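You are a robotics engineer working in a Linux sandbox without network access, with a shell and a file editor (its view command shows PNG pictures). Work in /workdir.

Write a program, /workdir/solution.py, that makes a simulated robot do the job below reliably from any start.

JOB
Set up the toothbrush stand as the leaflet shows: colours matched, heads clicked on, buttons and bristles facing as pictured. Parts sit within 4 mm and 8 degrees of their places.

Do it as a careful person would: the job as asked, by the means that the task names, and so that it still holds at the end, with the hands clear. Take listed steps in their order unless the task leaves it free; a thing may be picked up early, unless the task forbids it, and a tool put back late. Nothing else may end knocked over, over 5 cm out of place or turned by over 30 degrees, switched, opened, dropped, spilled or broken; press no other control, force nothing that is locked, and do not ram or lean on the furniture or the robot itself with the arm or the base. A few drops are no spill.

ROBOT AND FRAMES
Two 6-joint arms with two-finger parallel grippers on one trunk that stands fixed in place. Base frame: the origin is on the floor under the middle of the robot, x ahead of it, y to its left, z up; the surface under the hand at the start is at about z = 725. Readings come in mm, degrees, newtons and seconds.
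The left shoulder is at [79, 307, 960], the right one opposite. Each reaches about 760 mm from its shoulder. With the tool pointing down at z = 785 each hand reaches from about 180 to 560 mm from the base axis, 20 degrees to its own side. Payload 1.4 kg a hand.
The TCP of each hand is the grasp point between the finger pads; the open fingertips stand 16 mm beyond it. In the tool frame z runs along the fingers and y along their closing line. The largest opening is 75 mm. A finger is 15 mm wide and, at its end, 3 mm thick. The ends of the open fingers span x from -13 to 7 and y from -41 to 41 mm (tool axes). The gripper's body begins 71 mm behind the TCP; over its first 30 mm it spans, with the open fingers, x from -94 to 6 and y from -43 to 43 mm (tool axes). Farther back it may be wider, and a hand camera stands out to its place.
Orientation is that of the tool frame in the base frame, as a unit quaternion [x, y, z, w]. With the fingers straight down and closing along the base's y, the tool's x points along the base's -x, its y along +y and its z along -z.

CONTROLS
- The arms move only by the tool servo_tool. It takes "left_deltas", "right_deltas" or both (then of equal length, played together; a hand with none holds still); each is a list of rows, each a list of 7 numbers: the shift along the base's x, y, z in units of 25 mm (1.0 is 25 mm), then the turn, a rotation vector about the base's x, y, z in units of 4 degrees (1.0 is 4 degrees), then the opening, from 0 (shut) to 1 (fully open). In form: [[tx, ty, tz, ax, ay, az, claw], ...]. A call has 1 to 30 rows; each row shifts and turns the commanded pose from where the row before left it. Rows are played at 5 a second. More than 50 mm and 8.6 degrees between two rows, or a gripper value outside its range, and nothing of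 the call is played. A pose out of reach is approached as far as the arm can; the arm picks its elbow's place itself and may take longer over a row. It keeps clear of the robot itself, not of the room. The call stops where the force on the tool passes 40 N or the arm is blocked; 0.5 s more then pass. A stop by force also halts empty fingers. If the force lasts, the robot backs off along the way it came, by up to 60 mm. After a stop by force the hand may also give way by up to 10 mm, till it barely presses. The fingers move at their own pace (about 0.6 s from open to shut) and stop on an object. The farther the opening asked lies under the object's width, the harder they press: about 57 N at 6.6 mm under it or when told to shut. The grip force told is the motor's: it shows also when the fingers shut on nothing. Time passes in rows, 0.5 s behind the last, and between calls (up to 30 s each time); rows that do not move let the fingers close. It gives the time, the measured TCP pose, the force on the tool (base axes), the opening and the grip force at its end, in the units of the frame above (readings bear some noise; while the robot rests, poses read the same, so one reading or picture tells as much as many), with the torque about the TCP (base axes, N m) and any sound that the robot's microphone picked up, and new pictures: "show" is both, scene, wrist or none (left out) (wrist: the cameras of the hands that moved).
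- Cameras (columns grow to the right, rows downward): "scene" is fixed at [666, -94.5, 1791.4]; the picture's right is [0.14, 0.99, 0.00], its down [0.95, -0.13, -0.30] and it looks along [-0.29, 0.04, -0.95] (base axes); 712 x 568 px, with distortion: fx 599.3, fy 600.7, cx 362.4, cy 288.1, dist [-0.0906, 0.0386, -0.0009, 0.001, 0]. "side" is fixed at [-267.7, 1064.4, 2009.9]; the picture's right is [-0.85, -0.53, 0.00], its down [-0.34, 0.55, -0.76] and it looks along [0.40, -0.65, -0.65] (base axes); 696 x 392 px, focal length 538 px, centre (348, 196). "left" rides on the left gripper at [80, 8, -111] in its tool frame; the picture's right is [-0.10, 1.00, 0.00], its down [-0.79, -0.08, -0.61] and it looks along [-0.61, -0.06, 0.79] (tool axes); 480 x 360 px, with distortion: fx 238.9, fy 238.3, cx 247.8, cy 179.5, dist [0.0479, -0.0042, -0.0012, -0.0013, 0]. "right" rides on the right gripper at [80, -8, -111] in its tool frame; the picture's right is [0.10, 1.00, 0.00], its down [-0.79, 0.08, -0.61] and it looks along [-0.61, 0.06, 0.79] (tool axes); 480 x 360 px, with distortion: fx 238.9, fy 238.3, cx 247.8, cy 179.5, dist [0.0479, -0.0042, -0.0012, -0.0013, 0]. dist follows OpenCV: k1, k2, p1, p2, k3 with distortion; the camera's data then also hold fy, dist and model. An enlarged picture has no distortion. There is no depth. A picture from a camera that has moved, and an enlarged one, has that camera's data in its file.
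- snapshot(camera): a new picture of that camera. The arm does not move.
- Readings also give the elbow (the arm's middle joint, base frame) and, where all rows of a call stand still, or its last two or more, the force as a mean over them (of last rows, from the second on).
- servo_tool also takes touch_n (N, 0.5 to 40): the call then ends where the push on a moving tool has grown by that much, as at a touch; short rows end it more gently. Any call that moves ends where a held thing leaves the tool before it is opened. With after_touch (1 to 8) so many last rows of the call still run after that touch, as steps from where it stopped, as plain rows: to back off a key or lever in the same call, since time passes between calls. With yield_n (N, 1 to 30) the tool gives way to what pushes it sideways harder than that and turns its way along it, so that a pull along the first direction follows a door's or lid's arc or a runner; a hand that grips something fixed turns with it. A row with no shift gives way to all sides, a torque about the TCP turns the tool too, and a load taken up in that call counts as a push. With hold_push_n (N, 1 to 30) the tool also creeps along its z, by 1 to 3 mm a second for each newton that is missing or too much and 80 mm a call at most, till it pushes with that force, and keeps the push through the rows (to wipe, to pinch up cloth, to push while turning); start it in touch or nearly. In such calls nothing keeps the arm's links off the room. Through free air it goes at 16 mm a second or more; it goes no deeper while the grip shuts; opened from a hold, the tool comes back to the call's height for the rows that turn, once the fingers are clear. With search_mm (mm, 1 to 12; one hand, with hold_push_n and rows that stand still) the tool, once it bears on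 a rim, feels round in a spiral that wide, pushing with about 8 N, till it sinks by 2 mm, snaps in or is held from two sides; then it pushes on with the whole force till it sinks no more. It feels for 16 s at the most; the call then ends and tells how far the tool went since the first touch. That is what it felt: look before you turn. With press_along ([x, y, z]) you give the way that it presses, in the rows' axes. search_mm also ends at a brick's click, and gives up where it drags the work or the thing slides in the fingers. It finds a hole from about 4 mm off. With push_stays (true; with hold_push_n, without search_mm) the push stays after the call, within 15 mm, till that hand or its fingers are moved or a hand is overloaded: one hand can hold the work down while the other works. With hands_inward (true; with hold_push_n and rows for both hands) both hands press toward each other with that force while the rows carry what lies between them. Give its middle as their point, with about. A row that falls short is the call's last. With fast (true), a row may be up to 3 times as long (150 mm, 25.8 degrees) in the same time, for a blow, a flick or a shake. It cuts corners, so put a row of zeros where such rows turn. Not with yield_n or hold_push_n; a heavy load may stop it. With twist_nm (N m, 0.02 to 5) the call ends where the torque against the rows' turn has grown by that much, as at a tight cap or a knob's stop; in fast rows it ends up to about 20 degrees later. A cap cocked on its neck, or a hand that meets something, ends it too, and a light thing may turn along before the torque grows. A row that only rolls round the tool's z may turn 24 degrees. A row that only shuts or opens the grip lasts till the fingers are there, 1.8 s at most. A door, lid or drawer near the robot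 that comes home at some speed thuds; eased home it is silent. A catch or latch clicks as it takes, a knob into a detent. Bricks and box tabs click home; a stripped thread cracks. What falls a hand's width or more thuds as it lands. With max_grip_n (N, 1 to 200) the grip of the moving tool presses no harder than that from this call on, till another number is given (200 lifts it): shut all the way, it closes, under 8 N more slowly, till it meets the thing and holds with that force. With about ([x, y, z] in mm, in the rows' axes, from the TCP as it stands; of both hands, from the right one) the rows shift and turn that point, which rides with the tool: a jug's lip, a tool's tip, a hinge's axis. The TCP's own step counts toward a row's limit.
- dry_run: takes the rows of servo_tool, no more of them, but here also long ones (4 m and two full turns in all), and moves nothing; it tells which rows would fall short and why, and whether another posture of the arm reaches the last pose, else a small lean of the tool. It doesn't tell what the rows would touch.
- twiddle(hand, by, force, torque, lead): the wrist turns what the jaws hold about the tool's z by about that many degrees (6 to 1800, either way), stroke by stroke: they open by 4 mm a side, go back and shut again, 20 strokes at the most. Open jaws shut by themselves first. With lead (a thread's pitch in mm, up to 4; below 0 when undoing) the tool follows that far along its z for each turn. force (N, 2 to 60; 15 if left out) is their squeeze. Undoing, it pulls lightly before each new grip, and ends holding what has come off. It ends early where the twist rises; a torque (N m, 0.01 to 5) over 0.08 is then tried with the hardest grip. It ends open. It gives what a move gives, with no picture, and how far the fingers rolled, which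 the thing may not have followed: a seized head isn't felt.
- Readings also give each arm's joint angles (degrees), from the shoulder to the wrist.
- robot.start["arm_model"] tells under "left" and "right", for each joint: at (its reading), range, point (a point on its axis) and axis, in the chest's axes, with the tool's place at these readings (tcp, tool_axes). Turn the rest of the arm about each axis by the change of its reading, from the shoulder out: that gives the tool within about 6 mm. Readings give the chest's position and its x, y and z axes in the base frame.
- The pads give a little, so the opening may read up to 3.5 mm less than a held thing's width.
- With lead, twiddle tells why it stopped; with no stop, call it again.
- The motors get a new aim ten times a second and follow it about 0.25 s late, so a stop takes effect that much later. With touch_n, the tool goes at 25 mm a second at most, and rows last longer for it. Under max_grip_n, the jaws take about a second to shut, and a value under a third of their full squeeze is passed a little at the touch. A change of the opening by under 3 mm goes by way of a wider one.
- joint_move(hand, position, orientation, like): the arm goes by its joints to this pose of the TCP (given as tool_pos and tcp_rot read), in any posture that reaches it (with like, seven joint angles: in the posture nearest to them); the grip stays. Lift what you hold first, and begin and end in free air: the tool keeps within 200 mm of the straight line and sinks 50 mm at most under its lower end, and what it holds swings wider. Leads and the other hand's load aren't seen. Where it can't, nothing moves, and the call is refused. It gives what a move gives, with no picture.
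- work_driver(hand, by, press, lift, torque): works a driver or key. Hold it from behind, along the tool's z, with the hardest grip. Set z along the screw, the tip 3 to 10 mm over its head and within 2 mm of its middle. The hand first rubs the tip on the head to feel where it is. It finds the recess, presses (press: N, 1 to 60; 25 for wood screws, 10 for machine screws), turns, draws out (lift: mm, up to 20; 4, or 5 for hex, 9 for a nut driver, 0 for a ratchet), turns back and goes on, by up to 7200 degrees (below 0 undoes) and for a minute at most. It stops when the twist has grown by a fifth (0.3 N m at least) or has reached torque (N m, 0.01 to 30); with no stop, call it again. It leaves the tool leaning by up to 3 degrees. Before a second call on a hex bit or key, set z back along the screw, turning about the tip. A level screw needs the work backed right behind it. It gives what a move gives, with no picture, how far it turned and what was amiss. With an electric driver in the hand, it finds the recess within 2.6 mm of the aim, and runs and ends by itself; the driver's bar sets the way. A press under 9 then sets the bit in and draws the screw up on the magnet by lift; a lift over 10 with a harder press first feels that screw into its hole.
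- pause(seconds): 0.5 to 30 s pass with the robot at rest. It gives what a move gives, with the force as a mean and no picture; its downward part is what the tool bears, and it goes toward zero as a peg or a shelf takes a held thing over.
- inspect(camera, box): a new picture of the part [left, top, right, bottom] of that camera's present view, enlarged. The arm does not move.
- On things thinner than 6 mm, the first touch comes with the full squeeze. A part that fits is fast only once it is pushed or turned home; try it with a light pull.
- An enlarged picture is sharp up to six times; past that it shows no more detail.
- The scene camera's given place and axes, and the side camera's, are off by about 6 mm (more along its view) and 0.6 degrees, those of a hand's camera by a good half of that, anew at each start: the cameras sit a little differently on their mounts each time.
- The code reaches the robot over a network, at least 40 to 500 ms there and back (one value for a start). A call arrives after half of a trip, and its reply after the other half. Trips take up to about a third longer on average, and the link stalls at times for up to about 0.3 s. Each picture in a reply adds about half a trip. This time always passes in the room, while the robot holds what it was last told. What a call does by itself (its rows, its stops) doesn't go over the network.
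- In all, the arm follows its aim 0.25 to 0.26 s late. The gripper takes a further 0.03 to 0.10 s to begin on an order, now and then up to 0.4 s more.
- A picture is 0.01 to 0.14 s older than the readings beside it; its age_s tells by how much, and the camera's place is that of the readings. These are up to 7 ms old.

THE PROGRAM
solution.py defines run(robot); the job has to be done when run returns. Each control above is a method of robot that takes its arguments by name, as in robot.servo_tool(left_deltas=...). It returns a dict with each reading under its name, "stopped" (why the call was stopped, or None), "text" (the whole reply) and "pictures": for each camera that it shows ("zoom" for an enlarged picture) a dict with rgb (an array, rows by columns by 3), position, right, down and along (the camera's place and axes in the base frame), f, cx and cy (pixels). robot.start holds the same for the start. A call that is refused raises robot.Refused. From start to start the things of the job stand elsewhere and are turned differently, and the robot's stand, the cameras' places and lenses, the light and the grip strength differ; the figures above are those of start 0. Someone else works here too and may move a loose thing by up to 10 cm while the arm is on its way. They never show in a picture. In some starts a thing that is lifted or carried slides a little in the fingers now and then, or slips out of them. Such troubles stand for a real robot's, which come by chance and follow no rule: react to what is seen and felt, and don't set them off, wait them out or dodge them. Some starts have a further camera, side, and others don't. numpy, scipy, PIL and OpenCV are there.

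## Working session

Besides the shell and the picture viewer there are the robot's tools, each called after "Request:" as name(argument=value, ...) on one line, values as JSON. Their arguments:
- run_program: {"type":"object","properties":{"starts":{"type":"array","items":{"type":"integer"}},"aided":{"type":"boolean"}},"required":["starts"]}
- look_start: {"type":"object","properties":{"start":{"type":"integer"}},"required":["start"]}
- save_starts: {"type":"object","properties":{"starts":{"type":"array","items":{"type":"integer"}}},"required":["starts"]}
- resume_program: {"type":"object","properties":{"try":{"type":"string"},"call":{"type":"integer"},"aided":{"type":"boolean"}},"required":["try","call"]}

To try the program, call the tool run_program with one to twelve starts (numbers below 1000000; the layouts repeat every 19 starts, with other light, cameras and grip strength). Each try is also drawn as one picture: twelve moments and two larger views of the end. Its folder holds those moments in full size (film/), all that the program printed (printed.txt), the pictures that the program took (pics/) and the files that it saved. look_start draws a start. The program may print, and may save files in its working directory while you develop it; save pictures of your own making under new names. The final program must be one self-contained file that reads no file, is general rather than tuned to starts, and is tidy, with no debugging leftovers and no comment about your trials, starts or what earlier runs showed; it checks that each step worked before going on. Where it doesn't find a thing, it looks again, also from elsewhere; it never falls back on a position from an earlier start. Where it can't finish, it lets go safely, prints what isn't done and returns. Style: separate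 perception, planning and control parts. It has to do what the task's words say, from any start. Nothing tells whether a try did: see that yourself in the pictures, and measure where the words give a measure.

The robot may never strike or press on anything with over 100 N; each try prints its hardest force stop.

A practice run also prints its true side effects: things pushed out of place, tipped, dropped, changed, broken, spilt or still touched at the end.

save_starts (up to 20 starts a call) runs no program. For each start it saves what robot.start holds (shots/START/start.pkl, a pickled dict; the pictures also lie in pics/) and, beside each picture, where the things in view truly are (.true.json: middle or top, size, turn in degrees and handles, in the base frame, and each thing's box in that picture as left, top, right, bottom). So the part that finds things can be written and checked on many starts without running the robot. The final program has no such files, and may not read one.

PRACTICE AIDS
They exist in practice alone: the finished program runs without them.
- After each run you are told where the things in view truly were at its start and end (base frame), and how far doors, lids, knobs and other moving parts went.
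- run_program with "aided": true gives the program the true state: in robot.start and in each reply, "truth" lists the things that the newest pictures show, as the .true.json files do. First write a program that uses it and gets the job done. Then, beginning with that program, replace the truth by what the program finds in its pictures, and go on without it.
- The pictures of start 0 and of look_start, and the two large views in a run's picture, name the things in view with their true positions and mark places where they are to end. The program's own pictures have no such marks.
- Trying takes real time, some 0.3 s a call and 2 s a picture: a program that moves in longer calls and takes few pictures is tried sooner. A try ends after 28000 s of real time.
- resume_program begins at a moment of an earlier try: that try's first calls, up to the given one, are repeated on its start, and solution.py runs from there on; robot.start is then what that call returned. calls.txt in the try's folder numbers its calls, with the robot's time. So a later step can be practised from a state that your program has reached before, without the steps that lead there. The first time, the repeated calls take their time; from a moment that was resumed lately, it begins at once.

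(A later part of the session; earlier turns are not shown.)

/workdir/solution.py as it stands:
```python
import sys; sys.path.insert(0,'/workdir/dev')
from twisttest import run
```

```bash
cd /workdir; ls; wc -l src/*.py; cat dev/use.sh; ls dev tmp | head -100
```

```text
dev
pics
runs
shots
solution.py
src
start0
tmp
   179 src/10_geometry.py
   183 src/20_models.py
   167 src/30_belief.py
   354 src/40_vision.py
   443 src/50_scene.py
   242 src/60_reach.py
   195 src/62_transfer.py
   139 src/64_stand.py
   105 src/70_driver.py
   426 src/80_worker.py
   219 src/90_job.py
  2652 total
#!/bin/bash
# use.sh dev|final
if [ "$1" = final ]; then cat /workdir/src/*.py > /workdir/solution.py; else printf "import sys; sys.path.insert(0,'/workdir/dev')\nfrom ${2:-tracer} import run\n" > /workdir/solution.py; fi
dev:
__pycache__
armov.py
bench.py
brief.sh
btnfit.py
buttontest.py
calib.py
ctl.py
data.py
dbg1.py
drops.json
droptest.py
dump.py
ed.py
exp1.py
exp2.py
feas.py
feas2.py
harness.py
headfit.py
inhand.py
kin.py
lag.py
lag2.py
layout.py
load.py
lyingtest.py
offline.py
pic.py
resume.py
rim.py
searchtest.py
shape.json
shape.py
sheet.py
show.sh
stripes.py
stripes_data.py
topdown.py
tracer.py
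track.py
tufteval.py
tufteval2.py
tufts.py
twisttest.py
use.sh
worst.py
yawbad.py
yawtest.py
yawtest2.py

tmp:
__pycache__
a.png
a_scene.png
all.py
b.png
b1.txt
b2.txt
b_scene.png
bench_013_start21.pkl
bench_013_start30.pkl
bench_013_start36.pkl
bench_013_start38.pkl
bench_out.pkl
body.py
c.png
c_scene.png
cams.py
d1.txt
d2.txt
e1.py
e2.py
e3.py
e4.py
e5.py
e_scene.png
f1.txt
f2.txt
kin0.py
lay_a.png
lay_b.png
lay_c.png
m0.png
m1.png
m2.png
m3.png
m4.png
mont.py
o1.txt
o2.txt
p0.png
p1.png
p2.png
p3.png
plan.py
plan0.png
plan1.png
plan13.png
```

```bash
cd /workdir; cat src/10_geometry.py src/20_models.py
```

```text
import contextlib
import functools
import itertools

import cv2
import numpy as np
from scipy import ndimage
from scipy.sparse.csgraph import dijkstra
from scipy.spatial import ConvexHull, KDTree
from scipy.spatial.distance import cdist
from scipy.spatial.transform import Rotation

# =====================================================================
# Geometry. Poses are 4 x 4 matrices in mm; a twist is (shift, turn in rad).
# =====================================================================

DEG = np.pi / 180
UP = np.array([0.0, 0.0, 1.0])
CORNERS = np.array(list(itertools.product((-1.0, 1.0), repeat=3)))


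def norm(vectors):
    return np.linalg.norm(vectors, axis=-1)


def unit(vectors):
    return vectors / np.maximum(norm(vectors), 1e-9)[..., None]


def wrap(degrees):
    return (degrees + 180) % 360 - 180


def frame(rotation=np.eye(3), position=(0, 0, 0)):
    rotation, position = np.asarray(rotation, float), np.asarray(position, float)
    pose = np.zeros(np.broadcast_shapes(rotation.shape[:-2], position.shape[:-1]) + (4, 4))
    pose[..., :3, :3], pose[..., :3, 3], pose[..., 3, 3] = rotation, position, 1
    return pose


def shift(x=0.0, y=0.0, z=0.0):
    return frame(position=np.stack(np.broadcast_arrays(x, y, z), -1))


def turn(axis, degrees):
    """Pose turned about axis 'x', 'y' or 'z'; degrees may be an array."""
    angle = np.asarray(degrees, float) * DEG
    i, j = {'x': (1, 2), 'y': (2, 0), 'z': (0, 1)}[axis]
    pose = np.tile(np.eye(4), angle.shape + (1, 1))
    pose[..., i, i] = pose[..., j, j] = np.cos(angle)
    pose[..., j, i], pose[..., i, j] = np.sin(angle), -np.sin(angle)
    return pose


def inverse(pose):
    back = np.swapaxes(pose[..., :3, :3], -1, -2)
    return frame(back, -(back @ pose[..., :3, 3:])[..., 0])


def apply(pose, points):
    """Points (n, 3) carried by one pose or by each of a stack of poses."""
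    return points @ np.swapaxes(pose[..., :3, :3], -1, -2) + pose[..., None, :3, 3]


def from_twist(twist):
    return frame(Rotation.from_rotvec(twist[3:]).as_matrix(), twist[:3])


def to_twist(pose):
    return np.r_[pose[:3, 3], Rotation.from_matrix(pose[:3, :3]).as_rotvec()]


def adjoint(pose):
    """Carries a twist from the pose's own axes into those it is given in."""
    rotation = pose[:3, :3]
    matrix = np.zeros((6, 6))
    matrix[:3, :3] = matrix[3:, 3:] = rotation
    matrix[:3, 3:] = np.cross(pose[:3, 3], rotation.T).T
    return matrix


def gap_between(a, b):
    """Shift (mm) and rotation vector (degrees) from pose a to pose b, in base axes."""
    return b[:3, 3] - a[:3, 3], Rotation.from_matrix(b[:3, :3] @ a[:3, :3].T).as_rotvec() / DEG


def moved(pose, offset=(0, 0, 0), rotation=(0, 0, 0)):
    """The pose shifted, and turned about its own origin, in base axes."""
    spin = Rotation.from_rotvec(np.asarray(rotation, float) * DEG).as_matrix()
    return frame(spin @ pose[..., :3, :3], pose[..., :3, 3] + offset)


def yaw_of(pose):
    return np.arctan2(pose[..., 1, 0], pose[..., 0, 0]) / DEG


def unturned(pose, like):
    """The pose, turned about its own z so as to lie nearest to another."""
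    return pose @ turn('z', yaw_of(inverse(pose) @ like))


def lean_of(pose):
    return np.arccos(np.clip(pose[..., 2, 2], -1, 1)) / DEG


def laid_flat(pose, lean):
    """The nearest attitude with this lean."""
    return unturned(turn('z', np.arctan2(pose[1, 2], pose[0, 2]) / DEG + 90) @ turn('x', lean), pose)


def spread(xy, z, lean, yaw):
    """Standard deviations of a twist from mm and degrees."""
    return np.array([xy, xy, z, lean * DEG, lean * DEG, yaw * DEG])


def carried(deviation, pose):
    """The covariance of a twist whose standard deviations are given in the axes of this pose."""
    root = adjoint(pose) * deviation
    return root @ root.T


# ---------------------------------------------------------------------
# The arms: base yaw, shoulder, elbow, wrist pitch, wrist yaw, roll (degrees)
# ---------------------------------------------------------------------

HANDS = ('left', 'right')
OTHER = {'left': 'right', 'right': 'left'}
ARM_BASE = {'left': np.array([60.0, 300.0, 960.0]), 'right': np.array([60.0, -300.0, 960.0])}
SHOULDER, UPPER_ARM, FOREARM, WRIST, HAND = 20.0, 264.0, (245.0, 60.0), 74.0, (166.3, 44.0)
JOINT_AXES = 'zyyyzx'
JOINT_LOW = np.array([-148, -88, -88, -88, -88, -118])
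JOINT_HIGH = np.array([148, 118, 85, 88, 88, 118])
LINKS = [shift(SHOULDER), shift(z=UPPER_ARM), shift(FOREARM[0], 0, FOREARM[1]), shift(WRIST), shift(),
         shift(HAND[0], 0, -HAND[1]) @ turn('y', 90)]


def arm_frames(hand, joints):
    """The frames of the six joints and, last, the tool."""
    pose, frames = frame(position=ARM_BASE[hand]), []
    for index, (axis, link) in enumerate(zip(JOINT_AXES, LINKS)):
        pose = pose @ turn(axis, joints[..., index])
        frames.append(pose)
        pose = pose @ link
    return frames + [pose]


def arm_jacobian(hand, joints):
    """Twist of the tool in its own axes for one radian of each joint."""
    *frames, tool = arm_frames(hand, joints)
    axes = np.array([pose[:3, 'xyz'.index(axis)] for pose, axis in zip(frames, JOINT_AXES)])
    levers = tool[:3, 3] - np.array([pose[:3, 3] for pose in frames])
    return np.vstack([(np.cross(axes, levers) @ tool[:3, :3]).T, (axes @ tool[:3, :3]).T])


def arm_joints(hand, tool):
    """Joint angles for tool poses, and how far (mm) the wrist is inside its reach."""
    centre = tool[..., :3, 3] - HAND[1] * tool[..., :3, 0] - HAND[0] * tool[..., :3, 2] - ARM_BASE[hand]
    yaw = np.arctan2(centre[..., 1], centre[..., 0]) / DEG
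    wrist = turn('z', -yaw) @ tool @ turn('y', -90)
    pitch = np.arctan2(-wrist[..., 2, 0], wrist[..., 0, 0])
    swing = np.arcsin(np.clip(wrist[..., 1, 0], -1, 1))
    roll = np.arctan2(-wrist[..., 1, 2], wrist[..., 1, 1])
    out = norm(centre[..., :2]) - SHOULDER - WRIST * np.cos(pitch)
    up = centre[..., 2] + WRIST * np.sin(pitch)
    span, forearm = np.hypot(out, up), np.hypot(*FOREARM)
    rise = np.arctan2(up, out) + np.arccos(np.clip(
        (UPPER_ARM ** 2 + span ** 2 - forearm ** 2) / (2 * UPPER_ARM * span), -1, 1))
    slope = np.arctan2(FOREARM[1], FOREARM[0]) - np.arctan2(up - UPPER_ARM * np.sin(rise),
                                                            out - UPPER_ARM * np.cos(rise))
    shoulder = np.pi / 2 - rise
    joints = np.stack([yaw * DEG, shoulder, slope - shoulder, pitch - slope, swing, roll], -1) / DEG
    return wrap(joints), UPPER_ARM + forearm - span


def tool_pose(position, heading, tilt):
    """Fingers down, leaning forward by tilt toward the heading, closing level."""
    return frame((turn('z', heading) @ turn('y', 180 - np.asarray(tilt)))[..., :3, :3], position)


# =====================================================================
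# Models: every thing is a list of convex solids in its own frame, with the
# origin in the middle of its foot, z up and the front toward -y.
# =====================================================================

TABLE_Z = 725.0
COLOURS = ('green', 'orange', 'purple')


class Solid:
    """A convex solid of one colour. The outline of a traced one is matched in pictures."""

    def __init__(self, colour, points, traced=True):
        hull = ConvexHull(points)
        self.colour, self.traced = colour, traced
        self.points = np.asarray(points, float)[hull.vertices]
        self.planes = np.unique(hull.equations.round(4), axis=0)
        self.centre = (self.points.min(0) + self.points.max(0)) / 2
        self.radius = norm(self.points - self.centre).max()

    def cloud(self):
        """Points all over the surface, some millimetres apart."""
        spacing, points = np.clip(self.radius / 22, 5, 12), [self.points]
        for a, b, c in self.points[ConvexHull(self.points).simplices]:
            u, v = np.meshgrid(*[np.linspace(0, 1, int(1.5 * norm(end - a) / spacing) + 2) for end in (b, c)])
            points.append(a + np.c_[u[u + v < 1.001], v[u + v < 1.001]] @ [b - a, c - a])
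        points = np.vstack(points)
        return points[np.unique((points / spacing).round(), axis=0, return_index=True)[1]]

    def bounds(self):
        """A few planes that enclose the solid."""
        if len(self.planes) <= 26:
            return self.planes
        normals = unit(np.array([n for n in itertools.product((-1, 0, 1), repeat=3) if any(n)], float))
        return np.c_[normals, -(normals @ self.points.T).max(1)]

    def entry(self, origin, rays):
        """Where each unit ray from the origin enters the solid; inf where it misses."""
        depth = np.full(len(rays), np.inf)
        offset = self.centre - origin
        near = offset @ offset - (rays @ offset) ** 2 < self.radius ** 2
        if near.any():
            slope = rays[near] @ self.planes[:, :3].T
            reach = -(self.planes[:, :3] @ origin + self.planes[:, 3]) / np.where(slope == 0, 1e-9, slope)
            enter = np.where(slope < 0, reach, -np.inf).max(1)
            leave = np.where(slope >= 0, reach, np.inf).min(1)
            depth[near] = np.where((enter < leave) & (enter > 0), enter, np.inf)
        return depth


def lathe(colour, profile, pose=np.eye(4), traced=True):
    """Solid of revolution from (radius, height) pairs."""
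    angles = np.linspace(0, 2 * np.pi, 48 if traced else 12, endpoint=False)
    rims = [np.c_[radius * np.cos(angles), radius * np.sin(angles), np.full(len(angles), z)]
            for radius, z in profile]
    return Solid(colour, apply(pose, np.vstack(rims)), traced)


def block(colour, xs, ys, zs, traced=True):
    return Solid(colour, np.array(list(itertools.product(xs, ys, zs)), float), traced)


def plate(colour, length, width, bottom, top, bevel):
    cuts = ((bevel, 0, bevel), (0, bevel, bevel), (bevel, bevel, 0))
    return Solid(colour, np.array([(sx * (length / 2 - dx), sy * (width / 2 - dy), z) for dx, dy, dz in cuts
                                   for sx in (-1, 1) for sy in (-1, 1) for z in (bottom + dz, top - dz)]))


def facing_front(z):
    """Pose whose z points to the front at this height."""
    return shift(z=z) @ turn('x', 90)


SOCKET_X = {'green': -117.5, 'orange': -62.5, 'purple': -7.5, 'white': 47.5}
PEG_X, STAND_FLOOR, RIM_TOP, SOCKET_TOP, PEG_TOP = 112.5, 12.0, 17.0, 35.0, 60.0
HOLDER_X, HOLDER_FLOOR, HOLDER_TOP = (-65.0, 0.0, 65.0), 6.0, 20.0
RACK_X, RACK_Y, RACK_FLOOR, RACK_TOP = (-50.0, 0.0, 50.0), 27.5, 8.0, 22.0
SHOULDER_Z, NECK_Z, HANDLE_TOP, BUTTON_Z, DISC_Z = 122.0, 130.0, 148.0, 81.4, 64.2


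def stand_solids():
    sockets = [lathe(colour, [(radius, STAND_FLOOR), (radius, SOCKET_TOP)], shift(x))
               for (colour, x), radius in zip(SOCKET_X.items(), (18.7, 18.7, 18.7, 19.2))]
    return [plate('slate', 305, 80, 0, STAND_FLOOR, 1.5), *sockets,
            lathe('slate', [(33, STAND_FLOOR), (33, RIM_TOP)], shift(PEG_X), traced=False),
            lathe('steel', [(6, STAND_FLOOR), (6, PEG_TOP)], shift(PEG_X), traced=False)]


def holder_solids():
    cups = [lathe('white', [(19, 4), (19, HOLDER_TOP)], shift(x), traced=False) for x in HOLDER_X]
    return [plate('white', 200, 70, 1, 4, 0.5), *cups]


def rack_solids():
    pegs = [lathe('white', [(2.5, RACK_FLOOR), (2.5, RACK_TOP)], shift(x, y), traced=False)
            for x in RACK_X for y in (-RACK_Y, RACK_Y)]
    return [plate('sky', 150, 100, RACK_FLOOR - 3, RACK_FLOOR, 1), *pegs]


def handle_solids(colour):
    return [lathe(colour, [(13.5, 0), (13.5, 90), (12, 110.5), (9.4, SHOULDER_Z)]),
            lathe('white', [(5, SHOULDER_Z), (5, NECK_Z - 1), (4, NECK_Z)]),
            lathe('steel', [(1.9, NECK_Z), (1.9, HANDLE_TOP)], traced=False),
            lathe('white', [(5.25, 13.4), (5.25, 14.2)], facing_front(BUTTON_Z))]


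def ring_solids(colour):
    return [lathe(colour, [(9, 0), (9, 8)])]


def head_solids():
    return [lathe('white', [(7.1, 0), (6.45, 21), (3.9, 32.4)]), lathe('white', [(3.9, 32.4), (3.1, 70.3)]),
            lathe('white', [(6.3, -1), (6.3, 4.2)], facing_front(DISC_Z)),
            lathe('bristle', [(6.1, 4.2), (6.1, 12.7)], facing_front(DISC_Z))]


def plain_head_solids():
    """A head that may face any way."""
    return [head_solids()[0], lathe('white', [(3.9, 32.4), (3.35, 57)]), lathe('bristle', [(13, 57), (13, 71)], traced=False)]


def tuft_solids():
    """A head's bristles tuft by tuft: a white core, and around it twelve of which every third is white."""
    tufts = [('blue' if angle % 90 else 'white', 4.87, angle) for angle in range(0, 360, 30)]
    tufts += [('white', 2.4, angle) for angle in range(30, 360, 60)] + [('white', 0, 0)]
    return [lathe(colour, [(1.05, 4.9), (1.05, 12.3)], facing_front(DISC_Z) @ turn('z', angle) @ shift(radius), False)
            for colour, radius, angle in tufts]


def dispenser_solids():
    return [lathe('white', [(14, 0), (14, 33)]), lathe('teal', [(14, 33), (14, 43)]),
            lathe('white', [(14, 43), (14, 95), (12, 98)]), lathe('teal', [(12, 98), (12, 107.5), (9.2, 116)])]


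def beaker_solids():
    return [lathe('yellow', [(28, 0), (23.8, 75), (23, 76)])]


def leaflet_solids():
    return [Solid('white', np.array([(x, y, z) for x in (-210, 210) for y, z in ((0, 0), (193, 0), (135, 265))]), False)]


def finger_solids(side, offset=0.0):
    """One finger in the tool's axes with its pad at y = side * offset."""
    def piece(sections, traced):
        return Solid('dark', np.array([(x, side * (y + offset), z) for z, xs, ys in sections for x in xs for y in ys]),
                     traced)

    knuckle, middle = (-12, (-31, 6.5), (0, 6.7)), (-40, (-58, 6.5), (1.8, 18.5))
    return [piece([(16, (-3.5, 5.5), (0.3, 2.3)), (14.5, (-6, 6.5), (0, 3)), knuckle], True),
            piece([knuckle, middle], False),
            piece([middle, (-53, (-90, 6.5), (2.6, 24)), (-66, (-94, 6.5), (3, 24))], False)]


def hand_solids(hand):
    """The gripper without its fingers, and the camera on its stalk, in the tool's axes."""
    y = 8 if hand == 'left' else -8
    camera = apply(shift(80, y, -111) @ turn('y', -38), np.array(list(itertools.product((-13, 13), (-13, 13), (-22, 6)))))
    return [block('dark', (-94, 8), (-43, 43), (-101, -66), traced=False),
            block('dark', (-98, -14), (-30, 30), (-200, -101), traced=False),
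            block('dark', (-14, 66), (min(y, 0) - 6, max(y, 0) + 6), (-128, -106), traced=False),
            Solid('dark', camera, False)]


FINGER_SOLIDS = {side: finger_solids(side) for side in (-1, 1)}
FINGERTIP = np.array([point for point in FINGER_SOLIDS[1][0].points if point[2] > 14])


def placed_fingers(tool, opening):
    return [(solid, tool @ shift(y=side * opening / 2)) for side, solids in FINGER_SOLIDS.items() for solid in solids]


# Upper arm, forearm and wrist, each with the number of the joint frame that carries it.
ARM_SOLIDS = [(1, block('dark', (-38, 38), (-45, 45), (-30, 300), traced=False)),
              (2, block('dark', (-35, 280), (-42, 42), (20, 98), traced=False)),
              (3, block('dark', (-35, 112), (-38, 38), (-32, 98), traced=False))]
# The shelf that carries the arms. The robot keeps a hand's camera a margin off it, and out of the arm's foot.
SHELF, SHELF_MARGIN = block('dark', (-60, 152), (-432, 432), (798, 862), traced=False), (11, 0, 11)
ARM_FOOT = lathe('dark', [(72, -98), (72, 45)], traced=False)
```

```bash
cd /workdir; cat src/30_belief.py
```

```text
# =====================================================================
# Perception, part 1: one Kalman filter over the errors of the arms and the
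# cameras and over the poses of all things.
# =====================================================================


class Node:
    """A frame that hangs on a parent (None: the room) and may have solids."""

    def __init__(self, name, local, parent=None, solids=()):
        self.name, self.local, self.parent, self.solids = name, local, parent, list(solids)
        self.slots = None

    @property
    def pose(self):
        return self.local if self.parent is None else self.parent.pose @ self.local

    def jacobian(self, size):
        """Twist of this frame, in its own axes, for a change of each state."""
        matrix = np.zeros((6, size))
        if self.parent is not None:
            matrix += adjoint(inverse(self.local)) @ self.parent.jacobian(size)
        if self.slots is not None:
            matrix[:, self.slots] += np.eye(6)
        return matrix

    def correct(self, change):
        self.local = self.local @ from_twist(change)

    @property
    def root(self):
        return self if self.parent is None else self.parent.root

    def rides_on(self, node):
        return self is node or (self.parent is not None and self.parent.rides_on(node))


class Hand(Node):
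    """The true tool frame. Its states are the joints' offsets, a steady error and a drifting error in base
    axes, and the play of the base joint."""

    DEVIATION = np.r_[np.full(6, 1.6 * DEG), spread(6.5, 6.5, 0.6, 0.6), spread(1.6, 1.6, 0.25, 0.25), 0.1 * DEG]

    def __init__(self, name, reading):
        super().__init__(name, reading, solids=hand_solids(name))
        self.errors, self.reading, self.opening, self.held = np.zeros(len(self.DEVIATION)), reading, 0.0, None

    def _bend(self, joints):
        """How far the joints truly are from what their motors read."""
        pitch, bend = joints[..., 1:4].sum(-1) * DEG, np.zeros(joints.shape) + self.errors[:6] / DEG
        bend[..., 0] += self.errors[18] / DEG
        bend[..., 3] += 0.8 * np.cos(pitch)
        bend[..., 4] -= 0.84 * np.sin(pitch) * np.sin(joints[..., 4] * DEG)
        return bend

    def frames_at(self, joints):
        """The true frames of the links and, last, of the tool at these motor readings."""
        error = self.errors[6:12] + self.errors[12:18]
        return [moved(pose, error[:3], error[3:] / DEG) for pose in arm_frames(self.name, joints + self._bend(joints))]

    def joints_for(self, poses):
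        """What the motors must read for the tool to be truly at these poses; nan where it is out of reach."""
        error = self.errors[6:12] + self.errors[12:18]
        joints, slack = arm_joints(self.name, moved(poses, -error[:3], -error[3:] / DEG))
        joints = joints - self._bend(joints - self._bend(joints))
        return np.where(slack[..., None] > 0, joints, np.nan)

    @property
    def joints(self):
        return arm_joints(self.name, self.reading)[0]

    def jacobian(self, size):
        joints = arm_jacobian(self.name, self.joints + self._bend(self.joints))
        base = adjoint(frame(self.local[:3, :3].T))
        matrix = np.zeros((6, size))
        matrix[:, self.slots] = np.hstack([joints, base, base, joints[:, :1]])
        return matrix

    def correct(self, change):
        self.errors = self.errors + change
        self.local = self.frames_at(self.joints)[-1]

    def take_reading(self, reading, belief):
        offset, rotation = gap_between(self.reading, reading)
        self.reading = reading
        way = norm(offset) + 3 * norm(rotation)
        keep = np.ones(len(self.errors))
        if way > 0.6:
            keep[12:18], keep[18] = np.exp(-way / 400), np.exp(-way / 1.5)
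        belief.fade(self, keep, self.DEVIATION)
        self.correct((keep - 1) * self.errors)

    def fingers(self):
        return finger_solids(-1, self.opening / 2) + finger_solids(1, self.opening / 2)

    def placed(self, joints=None, opening=None):
        """All solids of this arm with their poses, as it is now or at other readings."""
        frames = self.frames_at(self.joints if joints is None else joints)
        return ([(solid, frames[link]) for link, solid in ARM_SOLIDS] + [(solid, frames[-1]) for solid in self.solids]
                + placed_fingers(frames[-1], self.opening if opening is None else opening))


class Belief:
    def __init__(self):
        self.nodes, self.covariance = [], np.zeros((0, 0))

    def add(self, node, deviation):
        size = len(self.covariance)
        node.slots = np.arange(size, size + len(deviation))
        self.covariance = np.pad(self.covariance, (0, len(deviation)))
        self.nodes.append(node)
        self.loosen(node, deviation)
        return node

    def loosen(self, node, deviation):
        """Adds doubt, given as standard deviations or as a covariance."""
        self.covariance[np.ix_(node.slots, node.slots)] += deviation if deviation.ndim == 2 else np.diag(deviation ** 2)

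    def fade(self, node, keep, deviation):
        """Keeps only a share of what is known of each of the node's states."""
        self.covariance[node.slots, :] *= keep[:, None]
        self.covariance[:, node.slots] *= keep
        self.loosen(node, deviation * np.sqrt(1 - keep ** 2))

    def reset(self, node, parent, local, deviation):
        """Forgets all that was known of a node and starts it anew."""
        node.parent, node.local = parent, local
        self.fade(node, np.zeros(6), np.zeros(6))
        self.loosen(node, deviation)

    def relative(self, node, reference):
        """Pose of the node in the reference's frame (None: the room), with its Jacobian."""
        size = len(self.covariance)
        if reference is None:
            return node.pose, node.jacobian(size)
        pose = inverse(reference.pose) @ node.pose
        return pose, node.jacobian(size) - adjoint(inverse(pose)) @ reference.jacobian(size)

    def doubt(self, node, reference):
        jacobian = self.relative(node, reference)[1]
        return jacobian @ self.covariance @ jacobian.T

    def hang(self, node, parent, change=np.eye(4)):
        """From now on the node moves with this parent; it stays where it is, but for a change in its own axes."""
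        local, jacobian = self.relative(node, parent)
        node.parent, node.local, jacobian = parent, local @ change, adjoint(inverse(change)) @ jacobian
        self.covariance[node.slots, :] = jacobian @ self.covariance
        self.covariance[:, node.slots] = self.covariance @ jacobian.T

    def update(self, jacobian, information, pull):
        """Takes in a measurement of jacobian @ state, given as information and information @ value."""
        shared = self.covariance @ jacobian.T
        gain = shared @ np.linalg.inv(np.eye(len(pull)) + information @ jacobian @ shared)
        change = gain @ pull
        self.covariance -= gain @ information @ shared.T
        self.covariance = (self.covariance + self.covariance.T) / 2
        for node in self.nodes:
            node.correct(change[node.slots])

    def pin(self, node, reference, pose, deviation, axes=np.eye(4)):
        """Takes in that the node lies at this pose in the reference's frame. The deviations are along the node's own
        axes, or along others given in its frame."""
        now, jacobian = self.relative(node, reference)
        information = np.linalg.inv(carried(deviation, axes))
        self.update(jacobian, information, information @ to_twist(inverse(now) @ pose))
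```

```bash
cd /workdir; cat src/40_vision.py
```

```text
# =====================================================================
# Perception, part 2: colours in a picture, and outlines matched to it.
# =====================================================================

# Colours as (log red/green, log blue/green, log brightness) against the table's wood: mean, deviation.
PALETTE = {
    'wood': ((0.005, -0.005, -0.06), (0.03, 0.04, 0.2)),
    'green': ((-0.52, -0.08, -0.6), (0.12, 0.08, 0.33)),
    'orange': ((0.34, -0.31, -0.55), (0.08, 0.11, 0.33)),
    'purple': ((0.09, 0.63, -0.6), (0.06, 0.11, 0.33)),
    'yellow': ((0.0, -0.41, -0.2), (0.04, 0.08, 0.28)),
    'teal': ((-0.59, 0.35, -0.26), (0.1, 0.045, 0.22)),
    'blue': ((-0.5, 0.55, -0.8), (0.13, 0.08, 0.42)),
    'white': ((-0.12, 0.19, 0.05), (0.035, 0.045, 0.27)),
    'sky': ((-0.275, 0.3, 0.02), (0.03, 0.03, 0.17)),
    'slate': ((-0.16, 0.26, -0.62), (0.028, 0.04, 0.22)),
    'black': ((-0.1, 0.18, -1.25), (0.04, 0.06, 0.33)),
}
# Mixtures of those, and which one stands for a solid's colour when it may lie in the shade.
MIXTURES = {'dark': ('slate', 'black'), 'grey': ('white', 'slate', 'black'), 'bristle': ('blue', 'white'),
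            'tufts': ('blue', 'white', 'slate', 'black'), 'tube': ('teal', 'white', 'slate')}
SHADED = {'slate': 'dark', 'white': 'grey', 'bristle': 'tufts'}


def colour_features(rgb):
    logs = np.log(np.asarray(rgb, np.float32) + 6)
    red, green, blue = logs[..., 0], logs[..., 1], logs[..., 2]
    return np.stack([red - green, blue - green, (red + green + blue) / 3], -1)


def wood_colour(pictures):
    """The commonest warm colour in the pictures: the table, which serves as the white balance."""
    features = np.vstack([colour_features(picture['rgb'][::4, ::4]).reshape(-1, 3) for picture in pictures])
    warm = features[(features[:, 0] - features[:, 1] > 0.24) & (features[:, 2] > 4.0)]
    if not len(warm):
        return None
    colour = np.median(warm, 0)
    for _ in range(5):
        colour = np.median(warm[np.argsort(norm((warm - colour) * (1, 1, 0.1)))[:len(warm) // 2 + 1]], 0)
    return colour


def picture_pose(picture):
    axes = np.column_stack([picture['right'], picture['down'], picture['along']])
    return frame(Rotation.from_matrix(axes).as_matrix(), picture['position'])


def sample(image, pixels):
    """Bilinear samples of an image at an array (..., 2) of pixels."""
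    flat = pixels.reshape(-1, 2).astype(np.float32)
    rows = np.resize(flat, (len(flat) // 1024 + 1, 1024, 2))
    values = cv2.remap(image, rows, None, cv2.INTER_LINEAR, borderMode=cv2.BORDER_REPLICATE)
    return values.reshape(-1, *image.shape[2:])[:len(flat)].reshape(pixels.shape[:-1] + image.shape[2:])


class View:
    """A picture without distortion, with each pixel's share in each colour."""

    def __init__(self, picture, camera, wood):
        self.camera, self.focal = camera, float(picture['f'])
        self.centre = np.array([picture['cx'], picture['cy']]) - 0.5
        self.rgb = picture['rgb'].astype(np.float32)
        self.size = np.array(self.rgb.shape[1::-1])
        valid = np.ones(self.rgb.shape[:2], np.float32)
        if picture.get('dist') is not None:
            lens, ideal = (np.array([[self.focal, 0, self.centre[0]], [0, fy, self.centre[1]], [0, 0, 1]])
                           for fy in (picture['fy'], self.focal))
            maps = cv2.initUndistortRectifyMap(lens, np.array(picture['dist'], float), None, ideal,
                                               tuple(map(int, self.size)), cv2.CV_32FC1)
            self.rgb = cv2.remap(self.rgb, *maps, cv2.INTER_CUBIC, borderMode=cv2.BORDER_REPLICATE).clip(0, 255)
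            valid = cv2.remap(valid, *maps, cv2.INTER_NEAREST)
        self.inland = cv2.erode(valid, np.ones((9, 9), np.uint8), borderValue=0)
        self.features = colour_features(cv2.GaussianBlur(self.rgb, (0, 0), 0.7)) - wood.astype(np.float32)
        likelihood = {name: (1 + np.square((self.features - np.float32(mean)) / np.float32(deviation)).sum(-1) / 8)
                      ** -5.5 / np.float32(np.prod(deviation)) for name, (mean, deviation) in PALETTE.items()}
        total = sum(likelihood.values()) + 0.5
        self.share = {name: value / total for name, value in likelihood.items()}
        self.share.update({name: sum(self.share[part] for part in parts) for name, parts in MIXTURES.items()})

    def project(self, points):
        return self.centre + self.focal * points[..., :2] / np.maximum(points[..., 2:], 1)

    def rays(self, pixels):
        flat = (pixels - self.centre) / self.focal
        return unit(np.concatenate([flat, np.ones(flat.shape[:-1] + (1,))], -1))

    def contains(self, pixels):
        return sample(self.inland, pixels.clip(-1, 2000)) > 0.5

    def silhouette(self, solid, pose):
        """The outline of a solid as a convex polygon; None if it reaches behind the camera."""
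        seen = apply(pose, solid.points)
        return cv2.convexHull(self.project(seen).astype(np.float32)) if seen[:, 2].min() > 10 else None

    def mask(self, placed):
        """The pixels that these solids cover."""
        image = np.zeros(self.rgb.shape[:2], np.uint8)
        for solid, pose in placed:
            if (polygon := self.silhouette(solid, pose)) is not None:
                cv2.fillConvexPoly(image, polygon.round().astype(np.int32), 1)
        return image

    def blobs(self, colour, hidden):
        """The largest patches of one colour, as convex polygons."""
        image = ((self.share[colour] > 0.5) & (hidden == 0) & (self.inland > 0)).astype(np.uint8)
        contours = cv2.findContours(image, cv2.RETR_LIST, cv2.CHAIN_APPROX_SIMPLE)[0]
        hulls = [cv2.convexHull(contour).astype(np.float32) for contour in contours
                 if cv2.contourArea(contour, oriented=True) < -8]
        return sorted(hulls, key=cv2.contourArea)[::-1][:30]

    def overlaps(self, solid, poses, blob):
        """How well the solid, at each of the poses, covers a blob: their shared area over their joint one."""
        area, fits = cv2.contourArea(blob), np.zeros(len(poses))
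        for index, pose in enumerate(poses):
            polygon = self.silhouette(solid, pose)
            if polygon is None or (index == 0 and not 0.15 < area / cv2.contourArea(polygon) < 3):
                break
            shared = cv2.intersectConvexConvex(polygon, blob)[0]
            fits[index] = shared / (cv2.contourArea(polygon) + area - shared)
        return fits

    def stems(self, poses):
        """For heads at these poses: how much paler it is along their stems than beside them."""
        stems = apply(poses, np.outer(np.arange(4, 56, 4), UP))
        aside = 11 * unit(np.cross(stems, poses[:, None, :3, 2]))
        inside, left, right = (sample(self.share['grey'], self.project(stems + side * aside)) for side in (0, -1, 1))
        return (inside - (left + right) / 2).mean(1)

    def motion(self, pose, points):
        """How the pixels of a thing's points move with its twist: (n, 2, 6)."""
        seen = apply(pose, points)
        lens = np.zeros((len(points), 2, 3))
        lens[:, 0, 0] = lens[:, 1, 1] = 1
        lens[:, :, 2] = -seen[:, :2] / seen[:, 2:]
        linear = lens * (self.focal / seen[:, 2])[:, None, None] @ pose[:3, :3]
        return np.concatenate([linear, np.cross(points[:, None], linear)], -1)


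def first_hits(rays, placed):
    """For rays from the camera: depth and index of the nearest of (solid, pose in the camera's frame)."""
    depth, index = np.full(len(rays), np.inf), np.full(len(rays), -1)
    for number, (solid, pose) in enumerate(placed):
        entry = solid.entry(-pose[:3, 3] @ pose[:3, :3], rays @ pose[:3, :3])
        nearer = entry < depth
        depth[nearer], index[nearer] = entry[nearer], number
    return depth, index


class Outline:
    """Points on the visible outline of a thing, with outward normals and the colour inside."""

    def __init__(self, view, solids, pose, others):
        placed = [(solid, pose) for solid in solids] + others
        pieces = [piece for number, solid in enumerate(solids)
                  if solid.traced and (piece := self._trace(view, solid, pose, number)) is not None]
        if not pieces:
            self.points = np.zeros((0, 3))
            return
        points, normals, owner, inset, pitch = (np.concatenate(column) for column in zip(*pieces))
        seen = apply(pose, points)
        pixels, step = view.project(seen), normals * inset[:, None]
        depth, hit = first_hits(view.rays(np.vstack([pixels - step, pixels + step])), placed)
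        inner, outer = np.split(hit, 2)
        colours = np.array([solid.colour for solid, _ in placed] + ['nothing'])
        covered = (outer >= len(solids)) & (depth[len(points):] < norm(seen) - 4)
        inside, outside = colours[owner], colours[outer]
        keep = (inner == owner) & (outside != inside) & ~covered
        keep &= ~(np.isin(inside, list(SHADED)) & np.isin(outside, ('dark', 'bristle')))
        keep &= ~((inside == 'bristle') & np.isin(outside, list(SHADED)))
        self.points, self.normals, self.inset, self.pitch = points[keep], normals[keep], inset[keep], pitch[keep]
        self.owner, self.rough = owner[keep], np.where(inside[keep] == 'bristle', 0.35, 0.08)
        self.colours = np.array([own if beside in SHADED else SHADED.get(own, own)
                                 for own, beside in zip(inside[keep], outside[keep])])

    @staticmethod
    def _trace(view, solid, pose, number):
        seen = apply(pose, solid.points)
        if seen[:, 2].min() < 10:
            return None
        pixels = view.project(seen)
        order = cv2.convexHull(pixels.astype(np.float32), returnPoints=False).ravel()
        corners, ends = pixels[order], np.roll(order, -1)
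        sides = pixels[ends] - corners
        lengths = norm(sides)
        thickness = 2 * cv2.contourArea(corners.astype(np.float32)) / lengths.sum()
        spacing = np.clip(min(lengths.sum(), 1500) / 120, 2, None)
        along = np.arange(spacing / 2, lengths.sum(), spacing)
        side = np.searchsorted(np.cumsum(lengths), along)
        part = (along - (np.cumsum(lengths) - lengths)[side]) / lengths[side]
        first, last = order[side], ends[side]
        part = part * seen[first, 2] / (part * seen[first, 2] + (1 - part) * seen[last, 2])
        points = solid.points[first] + part[:, None] * (solid.points[last] - solid.points[first])
        normals = unit(sides[side]) @ [[0, -1], [1, 0]]
        seen = apply(pose, points)
        keep = view.contains(view.project(seen))
        if thickness < 1.2 or not keep.any():
            return None
        count = keep.sum()
        return (points[keep], normals[keep], np.full(count, number),
                np.full(count, np.clip(0.5 * thickness, 1.3, 3.0)), spacing * seen[keep, 2] / view.focal)

    def __len__(self):
        return len(self.points)

    def shares(self, view, pixels):
        """Each point's own colour's share at pixels (n, ..., 2)."""
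        values = np.zeros(pixels.shape[:-1], np.float32)
        for colour in set(self.colours):
            chosen = self.colours == colour
            values[chosen] = sample(view.share[colour], pixels[chosen])
        return values

    def sides(self, view, pixels, least=0.0):
        """The share of its own colour just inside and just outside each point, at pixels (n, k, 2)."""
        step = (self.normals * np.maximum(self.inset, least)[:, None])[:, None]
        return self.shares(view, pixels - step), self.shares(view, pixels + step)

    def edges(self, view, pixels, reach):
        """The best edge near each pixel along its normal: offset and quality from 0 to 1."""
        offsets = np.arange(-2 * reach - 3, 2 * reach + 3.1, 0.5)
        line = pixels[:, None] + offsets[:, None] * self.normals[:, None]
        across = (self.normals @ [[0, 1], [-1, 0]])[:, None]
        profile = sum(sample(view.rgb, line + side * across) for side in (-0.8, 0, 0.8)) / 3
        slope = 2 * ndimage.gaussian_filter1d(profile, 1.5, axis=1, order=1)
        strength = np.sqrt(np.square(slope).sum(-1) - 0.6 * np.square(slope.sum(-1)) / 3)
        before, middle, after = strength[:, :-2], strength[:, 1:-1], strength[:, 2:]
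        inside, outside = self.sides(view, line[:, 1:-1])
        quality = ((middle > before) & (middle >= after)) * middle ** 2 / (middle ** 2 + 6) \
            * np.sqrt((inside * (1 - 0.95 * outside)).clip(0, 1))
        best = (quality * np.sqrt(middle) * np.exp(-0.5 * (offsets[1:-1] / reach) ** 2)).argmax(1)
        at = np.arange(len(best)), best
        fine = 0.25 * (before[at] - after[at]) / np.minimum(before[at] - 2 * middle[at] + after[at], -1e-6)
        return offsets[1:-1][best] + fine.clip(-0.25, 0.25), quality[at]


class Match:
    """A thing's outline fitted to a view, starting from its expected pose in the camera's frame.

    twist is the correction to that pose, information what the view tells of it, support the share of the
    visible outline that was found, length how many more mm of it were found than missed, and filled the
    share that has the thing's colour inside."""

    def __init__(self, view, solids, pose, doubt, others):
        self.twist, self.information, self.support, self.count = np.zeros(6), np.zeros((6, 6)), 0.0, 0
        self.pull, self.surprise, self.filled, self.length, self.found = np.zeros(6), 0.0, 0.0, 0.0, np.zeros(0, bool)
        outline = Outline(view, solids, pose, others)
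        if len(outline) < 8:
            return
        prior = np.linalg.inv(doubt + np.diag(spread(0.02, 0.02, 0.01, 0.01) ** 2))
        slide, blur = self._slide(view, outline, pose, doubt)
        for round_, reach in enumerate((np.clip(blur, 2.5, 12), np.clip(blur / 2, 2, 6), 2.0, 1.5)):
            now = pose @ from_twist(self.twist)
            if round_ in (1, 3):
                outline = Outline(view, solids, now, others)
                if len(outline) < 8:
                    self.count = 0
                    return
            self._fit(view, outline, now, prior, slide if round_ == 0 else np.zeros(2), reach)
        self.outline, self.surprise = outline, self.twist @ prior @ self.twist
        self.certain = self.count >= 60 or (blur < 2 and norm(slide) < 4)

    def blurred(self, deviation):
        """Information and pull with the model's own error taken into account."""
        share = np.linalg.inv(np.eye(6) + self.information * deviation ** 2)
        return share @ self.information, share @ self.pull

    @staticmethod
    def _slide(view, outline, pose, doubt):
        """The shift of the whole outline that fits best, and how much it may still be out of shape."""
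        motion = view.motion(pose, outline.points)
        common = motion.mean(0)
        scatter = common @ doubt @ common.T + np.eye(2)
        rest = np.einsum('ni,nij->nj', outline.normals, motion - common)
        blur = 1.5 * np.sqrt(np.percentile(np.einsum('ni,ij,nj->n', rest, doubt, rest), 80))
        pixels = view.project(apply(pose, outline.points))
        slide, span = np.zeros(2), np.minimum(3.5 * np.sqrt(np.diag(scatter)), 150)
        while True:
            step = max(1.0, span.max() / 16)
            slides = slide + np.stack(np.meshgrid(*[np.arange(-(s // step), s // step + 1) * step for s in span]),
                                      -1).reshape(-1, 2)
            inside, outside = outline.sides(view, pixels[:, None] + slides, 0.7 * max(step, blur))
            score = (inside - outside).mean(0)
            score -= 0.008 * np.einsum('ni,ij,nj->n', slides, np.linalg.inv(scatter), slides)
            slide = slides[score.argmax()]
            if step <= 1.5:
                return slide, blur
            span = np.full(2, 1.5 * step)

    def _fit(self, view, outline, now, prior, slide, reach):
        seen = apply(now, outline.points)
        offsets, quality = outline.edges(view, view.project(seen) + slide, reach)
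        rows = np.einsum('ni,nij->nj', outline.normals, view.motion(now, outline.points))
        wanted = offsets + outline.normals @ slide + rows @ self.twist
        rows = np.c_[rows, np.ones(len(rows))]                  # the last unknown: how far all edges swell
        noise = np.hypot(0.3, outline.rough * view.focal / seen[:, 2])
        weight = quality * np.minimum(outline.pitch / 8, 1) / noise ** 2
        prior = np.pad(prior, (0, 1))
        prior[6, 6] = 1 / (0.3 ** 2 + (0.12 * view.focal / seen[:, 2].mean()) ** 2)
        miss = offsets
        for scale in np.geomspace(2 * reach, max(reach / 2, 0.7), 6):
            trust = weight / (1 + (miss / np.maximum(scale, 1.5 * noise)) ** 2) ** 2
            normal, pull = rows.T * trust @ rows, rows.T * trust @ wanted
            solution = np.linalg.solve(normal + prior, pull)
            miss = wanted - rows @ solution
        swell = normal[:6, 6] / (normal[6, 6] + prior[6, 6])
        self.twist = solution[:6]
        self.information, self.pull = normal[:6, :6] - np.outer(swell, normal[6, :6]), pull[:6] - swell * pull[6]
        self.found = (quality > 0.25) & (np.abs(miss) < np.maximum(1.2, 3 * noise))
        inside, outside = outline.sides(view, view.project(seen)[:, None])
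        expected = self.found | (np.minimum(inside, outside)[:, 0] < 0.5)
        self.count, self.filled = expected.sum(), inside.mean()
        self.support, self.length = self.found.sum() / max(self.count, 1), outline.pitch @ (2 * self.found - expected)


class Tufts:
    """Tells which way a head faces, by matching drawings of its blue tufts with a view."""

    CELL, SIZE, MARGIN = 0.25, 128, 16          # mm for each cell of a drawing, its cells, and those it may shift
    SOLIDS = tuft_solids() + head_solids()[1:3]
    YAWS = np.r_[-180:-24:12, -24:24:3, 24:180:12]

    def __init__(self, view, pose):
        """pose is where the head is expected, in the camera's frame."""
        disc = apply(pose, DISC_Z * UP[None])[0]
        self.view, self.scale = view, view.focal / disc[2]
        self.step = self.CELL * self.scale
        self.origin = view.project(disc) - self.step * self.SIZE / 2
        drawings = [self._draw(pose @ turn('z', yaw)) for yaw in self.YAWS]
        cells = np.arange(-self.MARGIN, self.SIZE + self.MARGIN)
        features = sample(view.features, self.origin + self.step * np.stack(np.meshgrid(cells, cells), -1))
        blue = cv2.GaussianBlur((2 * (features[..., 1] - features[..., 0]) - 0.9).clip(0, 1), (0, 0), 1)
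        blue *= ndimage.maximum_filter(np.pad(np.max(drawings, 0) > 0.2, self.MARGIN), self.MARGIN)
        likeness = np.array([cv2.matchTemplate(blue, drawing, cv2.TM_CCORR_NORMED) for drawing in drawings])
        slides = np.square(self.CELL * np.arange(-self.MARGIN, self.MARGIN + 1) / 1.5) / 2
        scores = (200 * likeness - slides - slides[:, None]).max((1, 2))
        best, widths = scores.argmax(), np.gradient(self.YAWS)
        weights = np.exp(scores - scores[best]) * widths
        self.likeness = likeness[best].max()
        self.yaw = self.YAWS[best] + np.average(wrap(self.YAWS - self.YAWS[best]), weights=weights)
        eye = unit(inverse(pose @ turn('z', self.yaw))[:3, 3] - DISC_Z * UP)
        aslant = 10 * (eye[0] ** 2 + max(eye[1], 0))
        self.deviation = norm([np.sqrt(np.average(wrap(self.YAWS - self.yaw) ** 2, weights=weights)), widths[best] / 4, aslant])

    def _draw(self, pose):
        image = np.zeros((2 * self.SIZE, 2 * self.SIZE), np.float32)
        eye = inverse(pose)[:3, 3]
        tufts = sorted(self.SOLIDS[:-2], key=lambda solid: -norm(solid.centre - eye))
        for solid in tufts + self.SOLIDS[-2:] * int(eye[1] > -4.2):
            corners = 16 * (2 * (self.view.silhouette(solid, pose) - self.origin) / self.step + 0.5)
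            cv2.fillConvexPoly(image, corners.round().astype(np.int32), float(solid.colour == 'blue'), shift=4)
        image = cv2.resize(image, (self.SIZE, self.SIZE), interpolation=cv2.INTER_AREA)
        return cv2.GaussianBlur(image, (0, 0), np.hypot(1, 1 / self.step))
```

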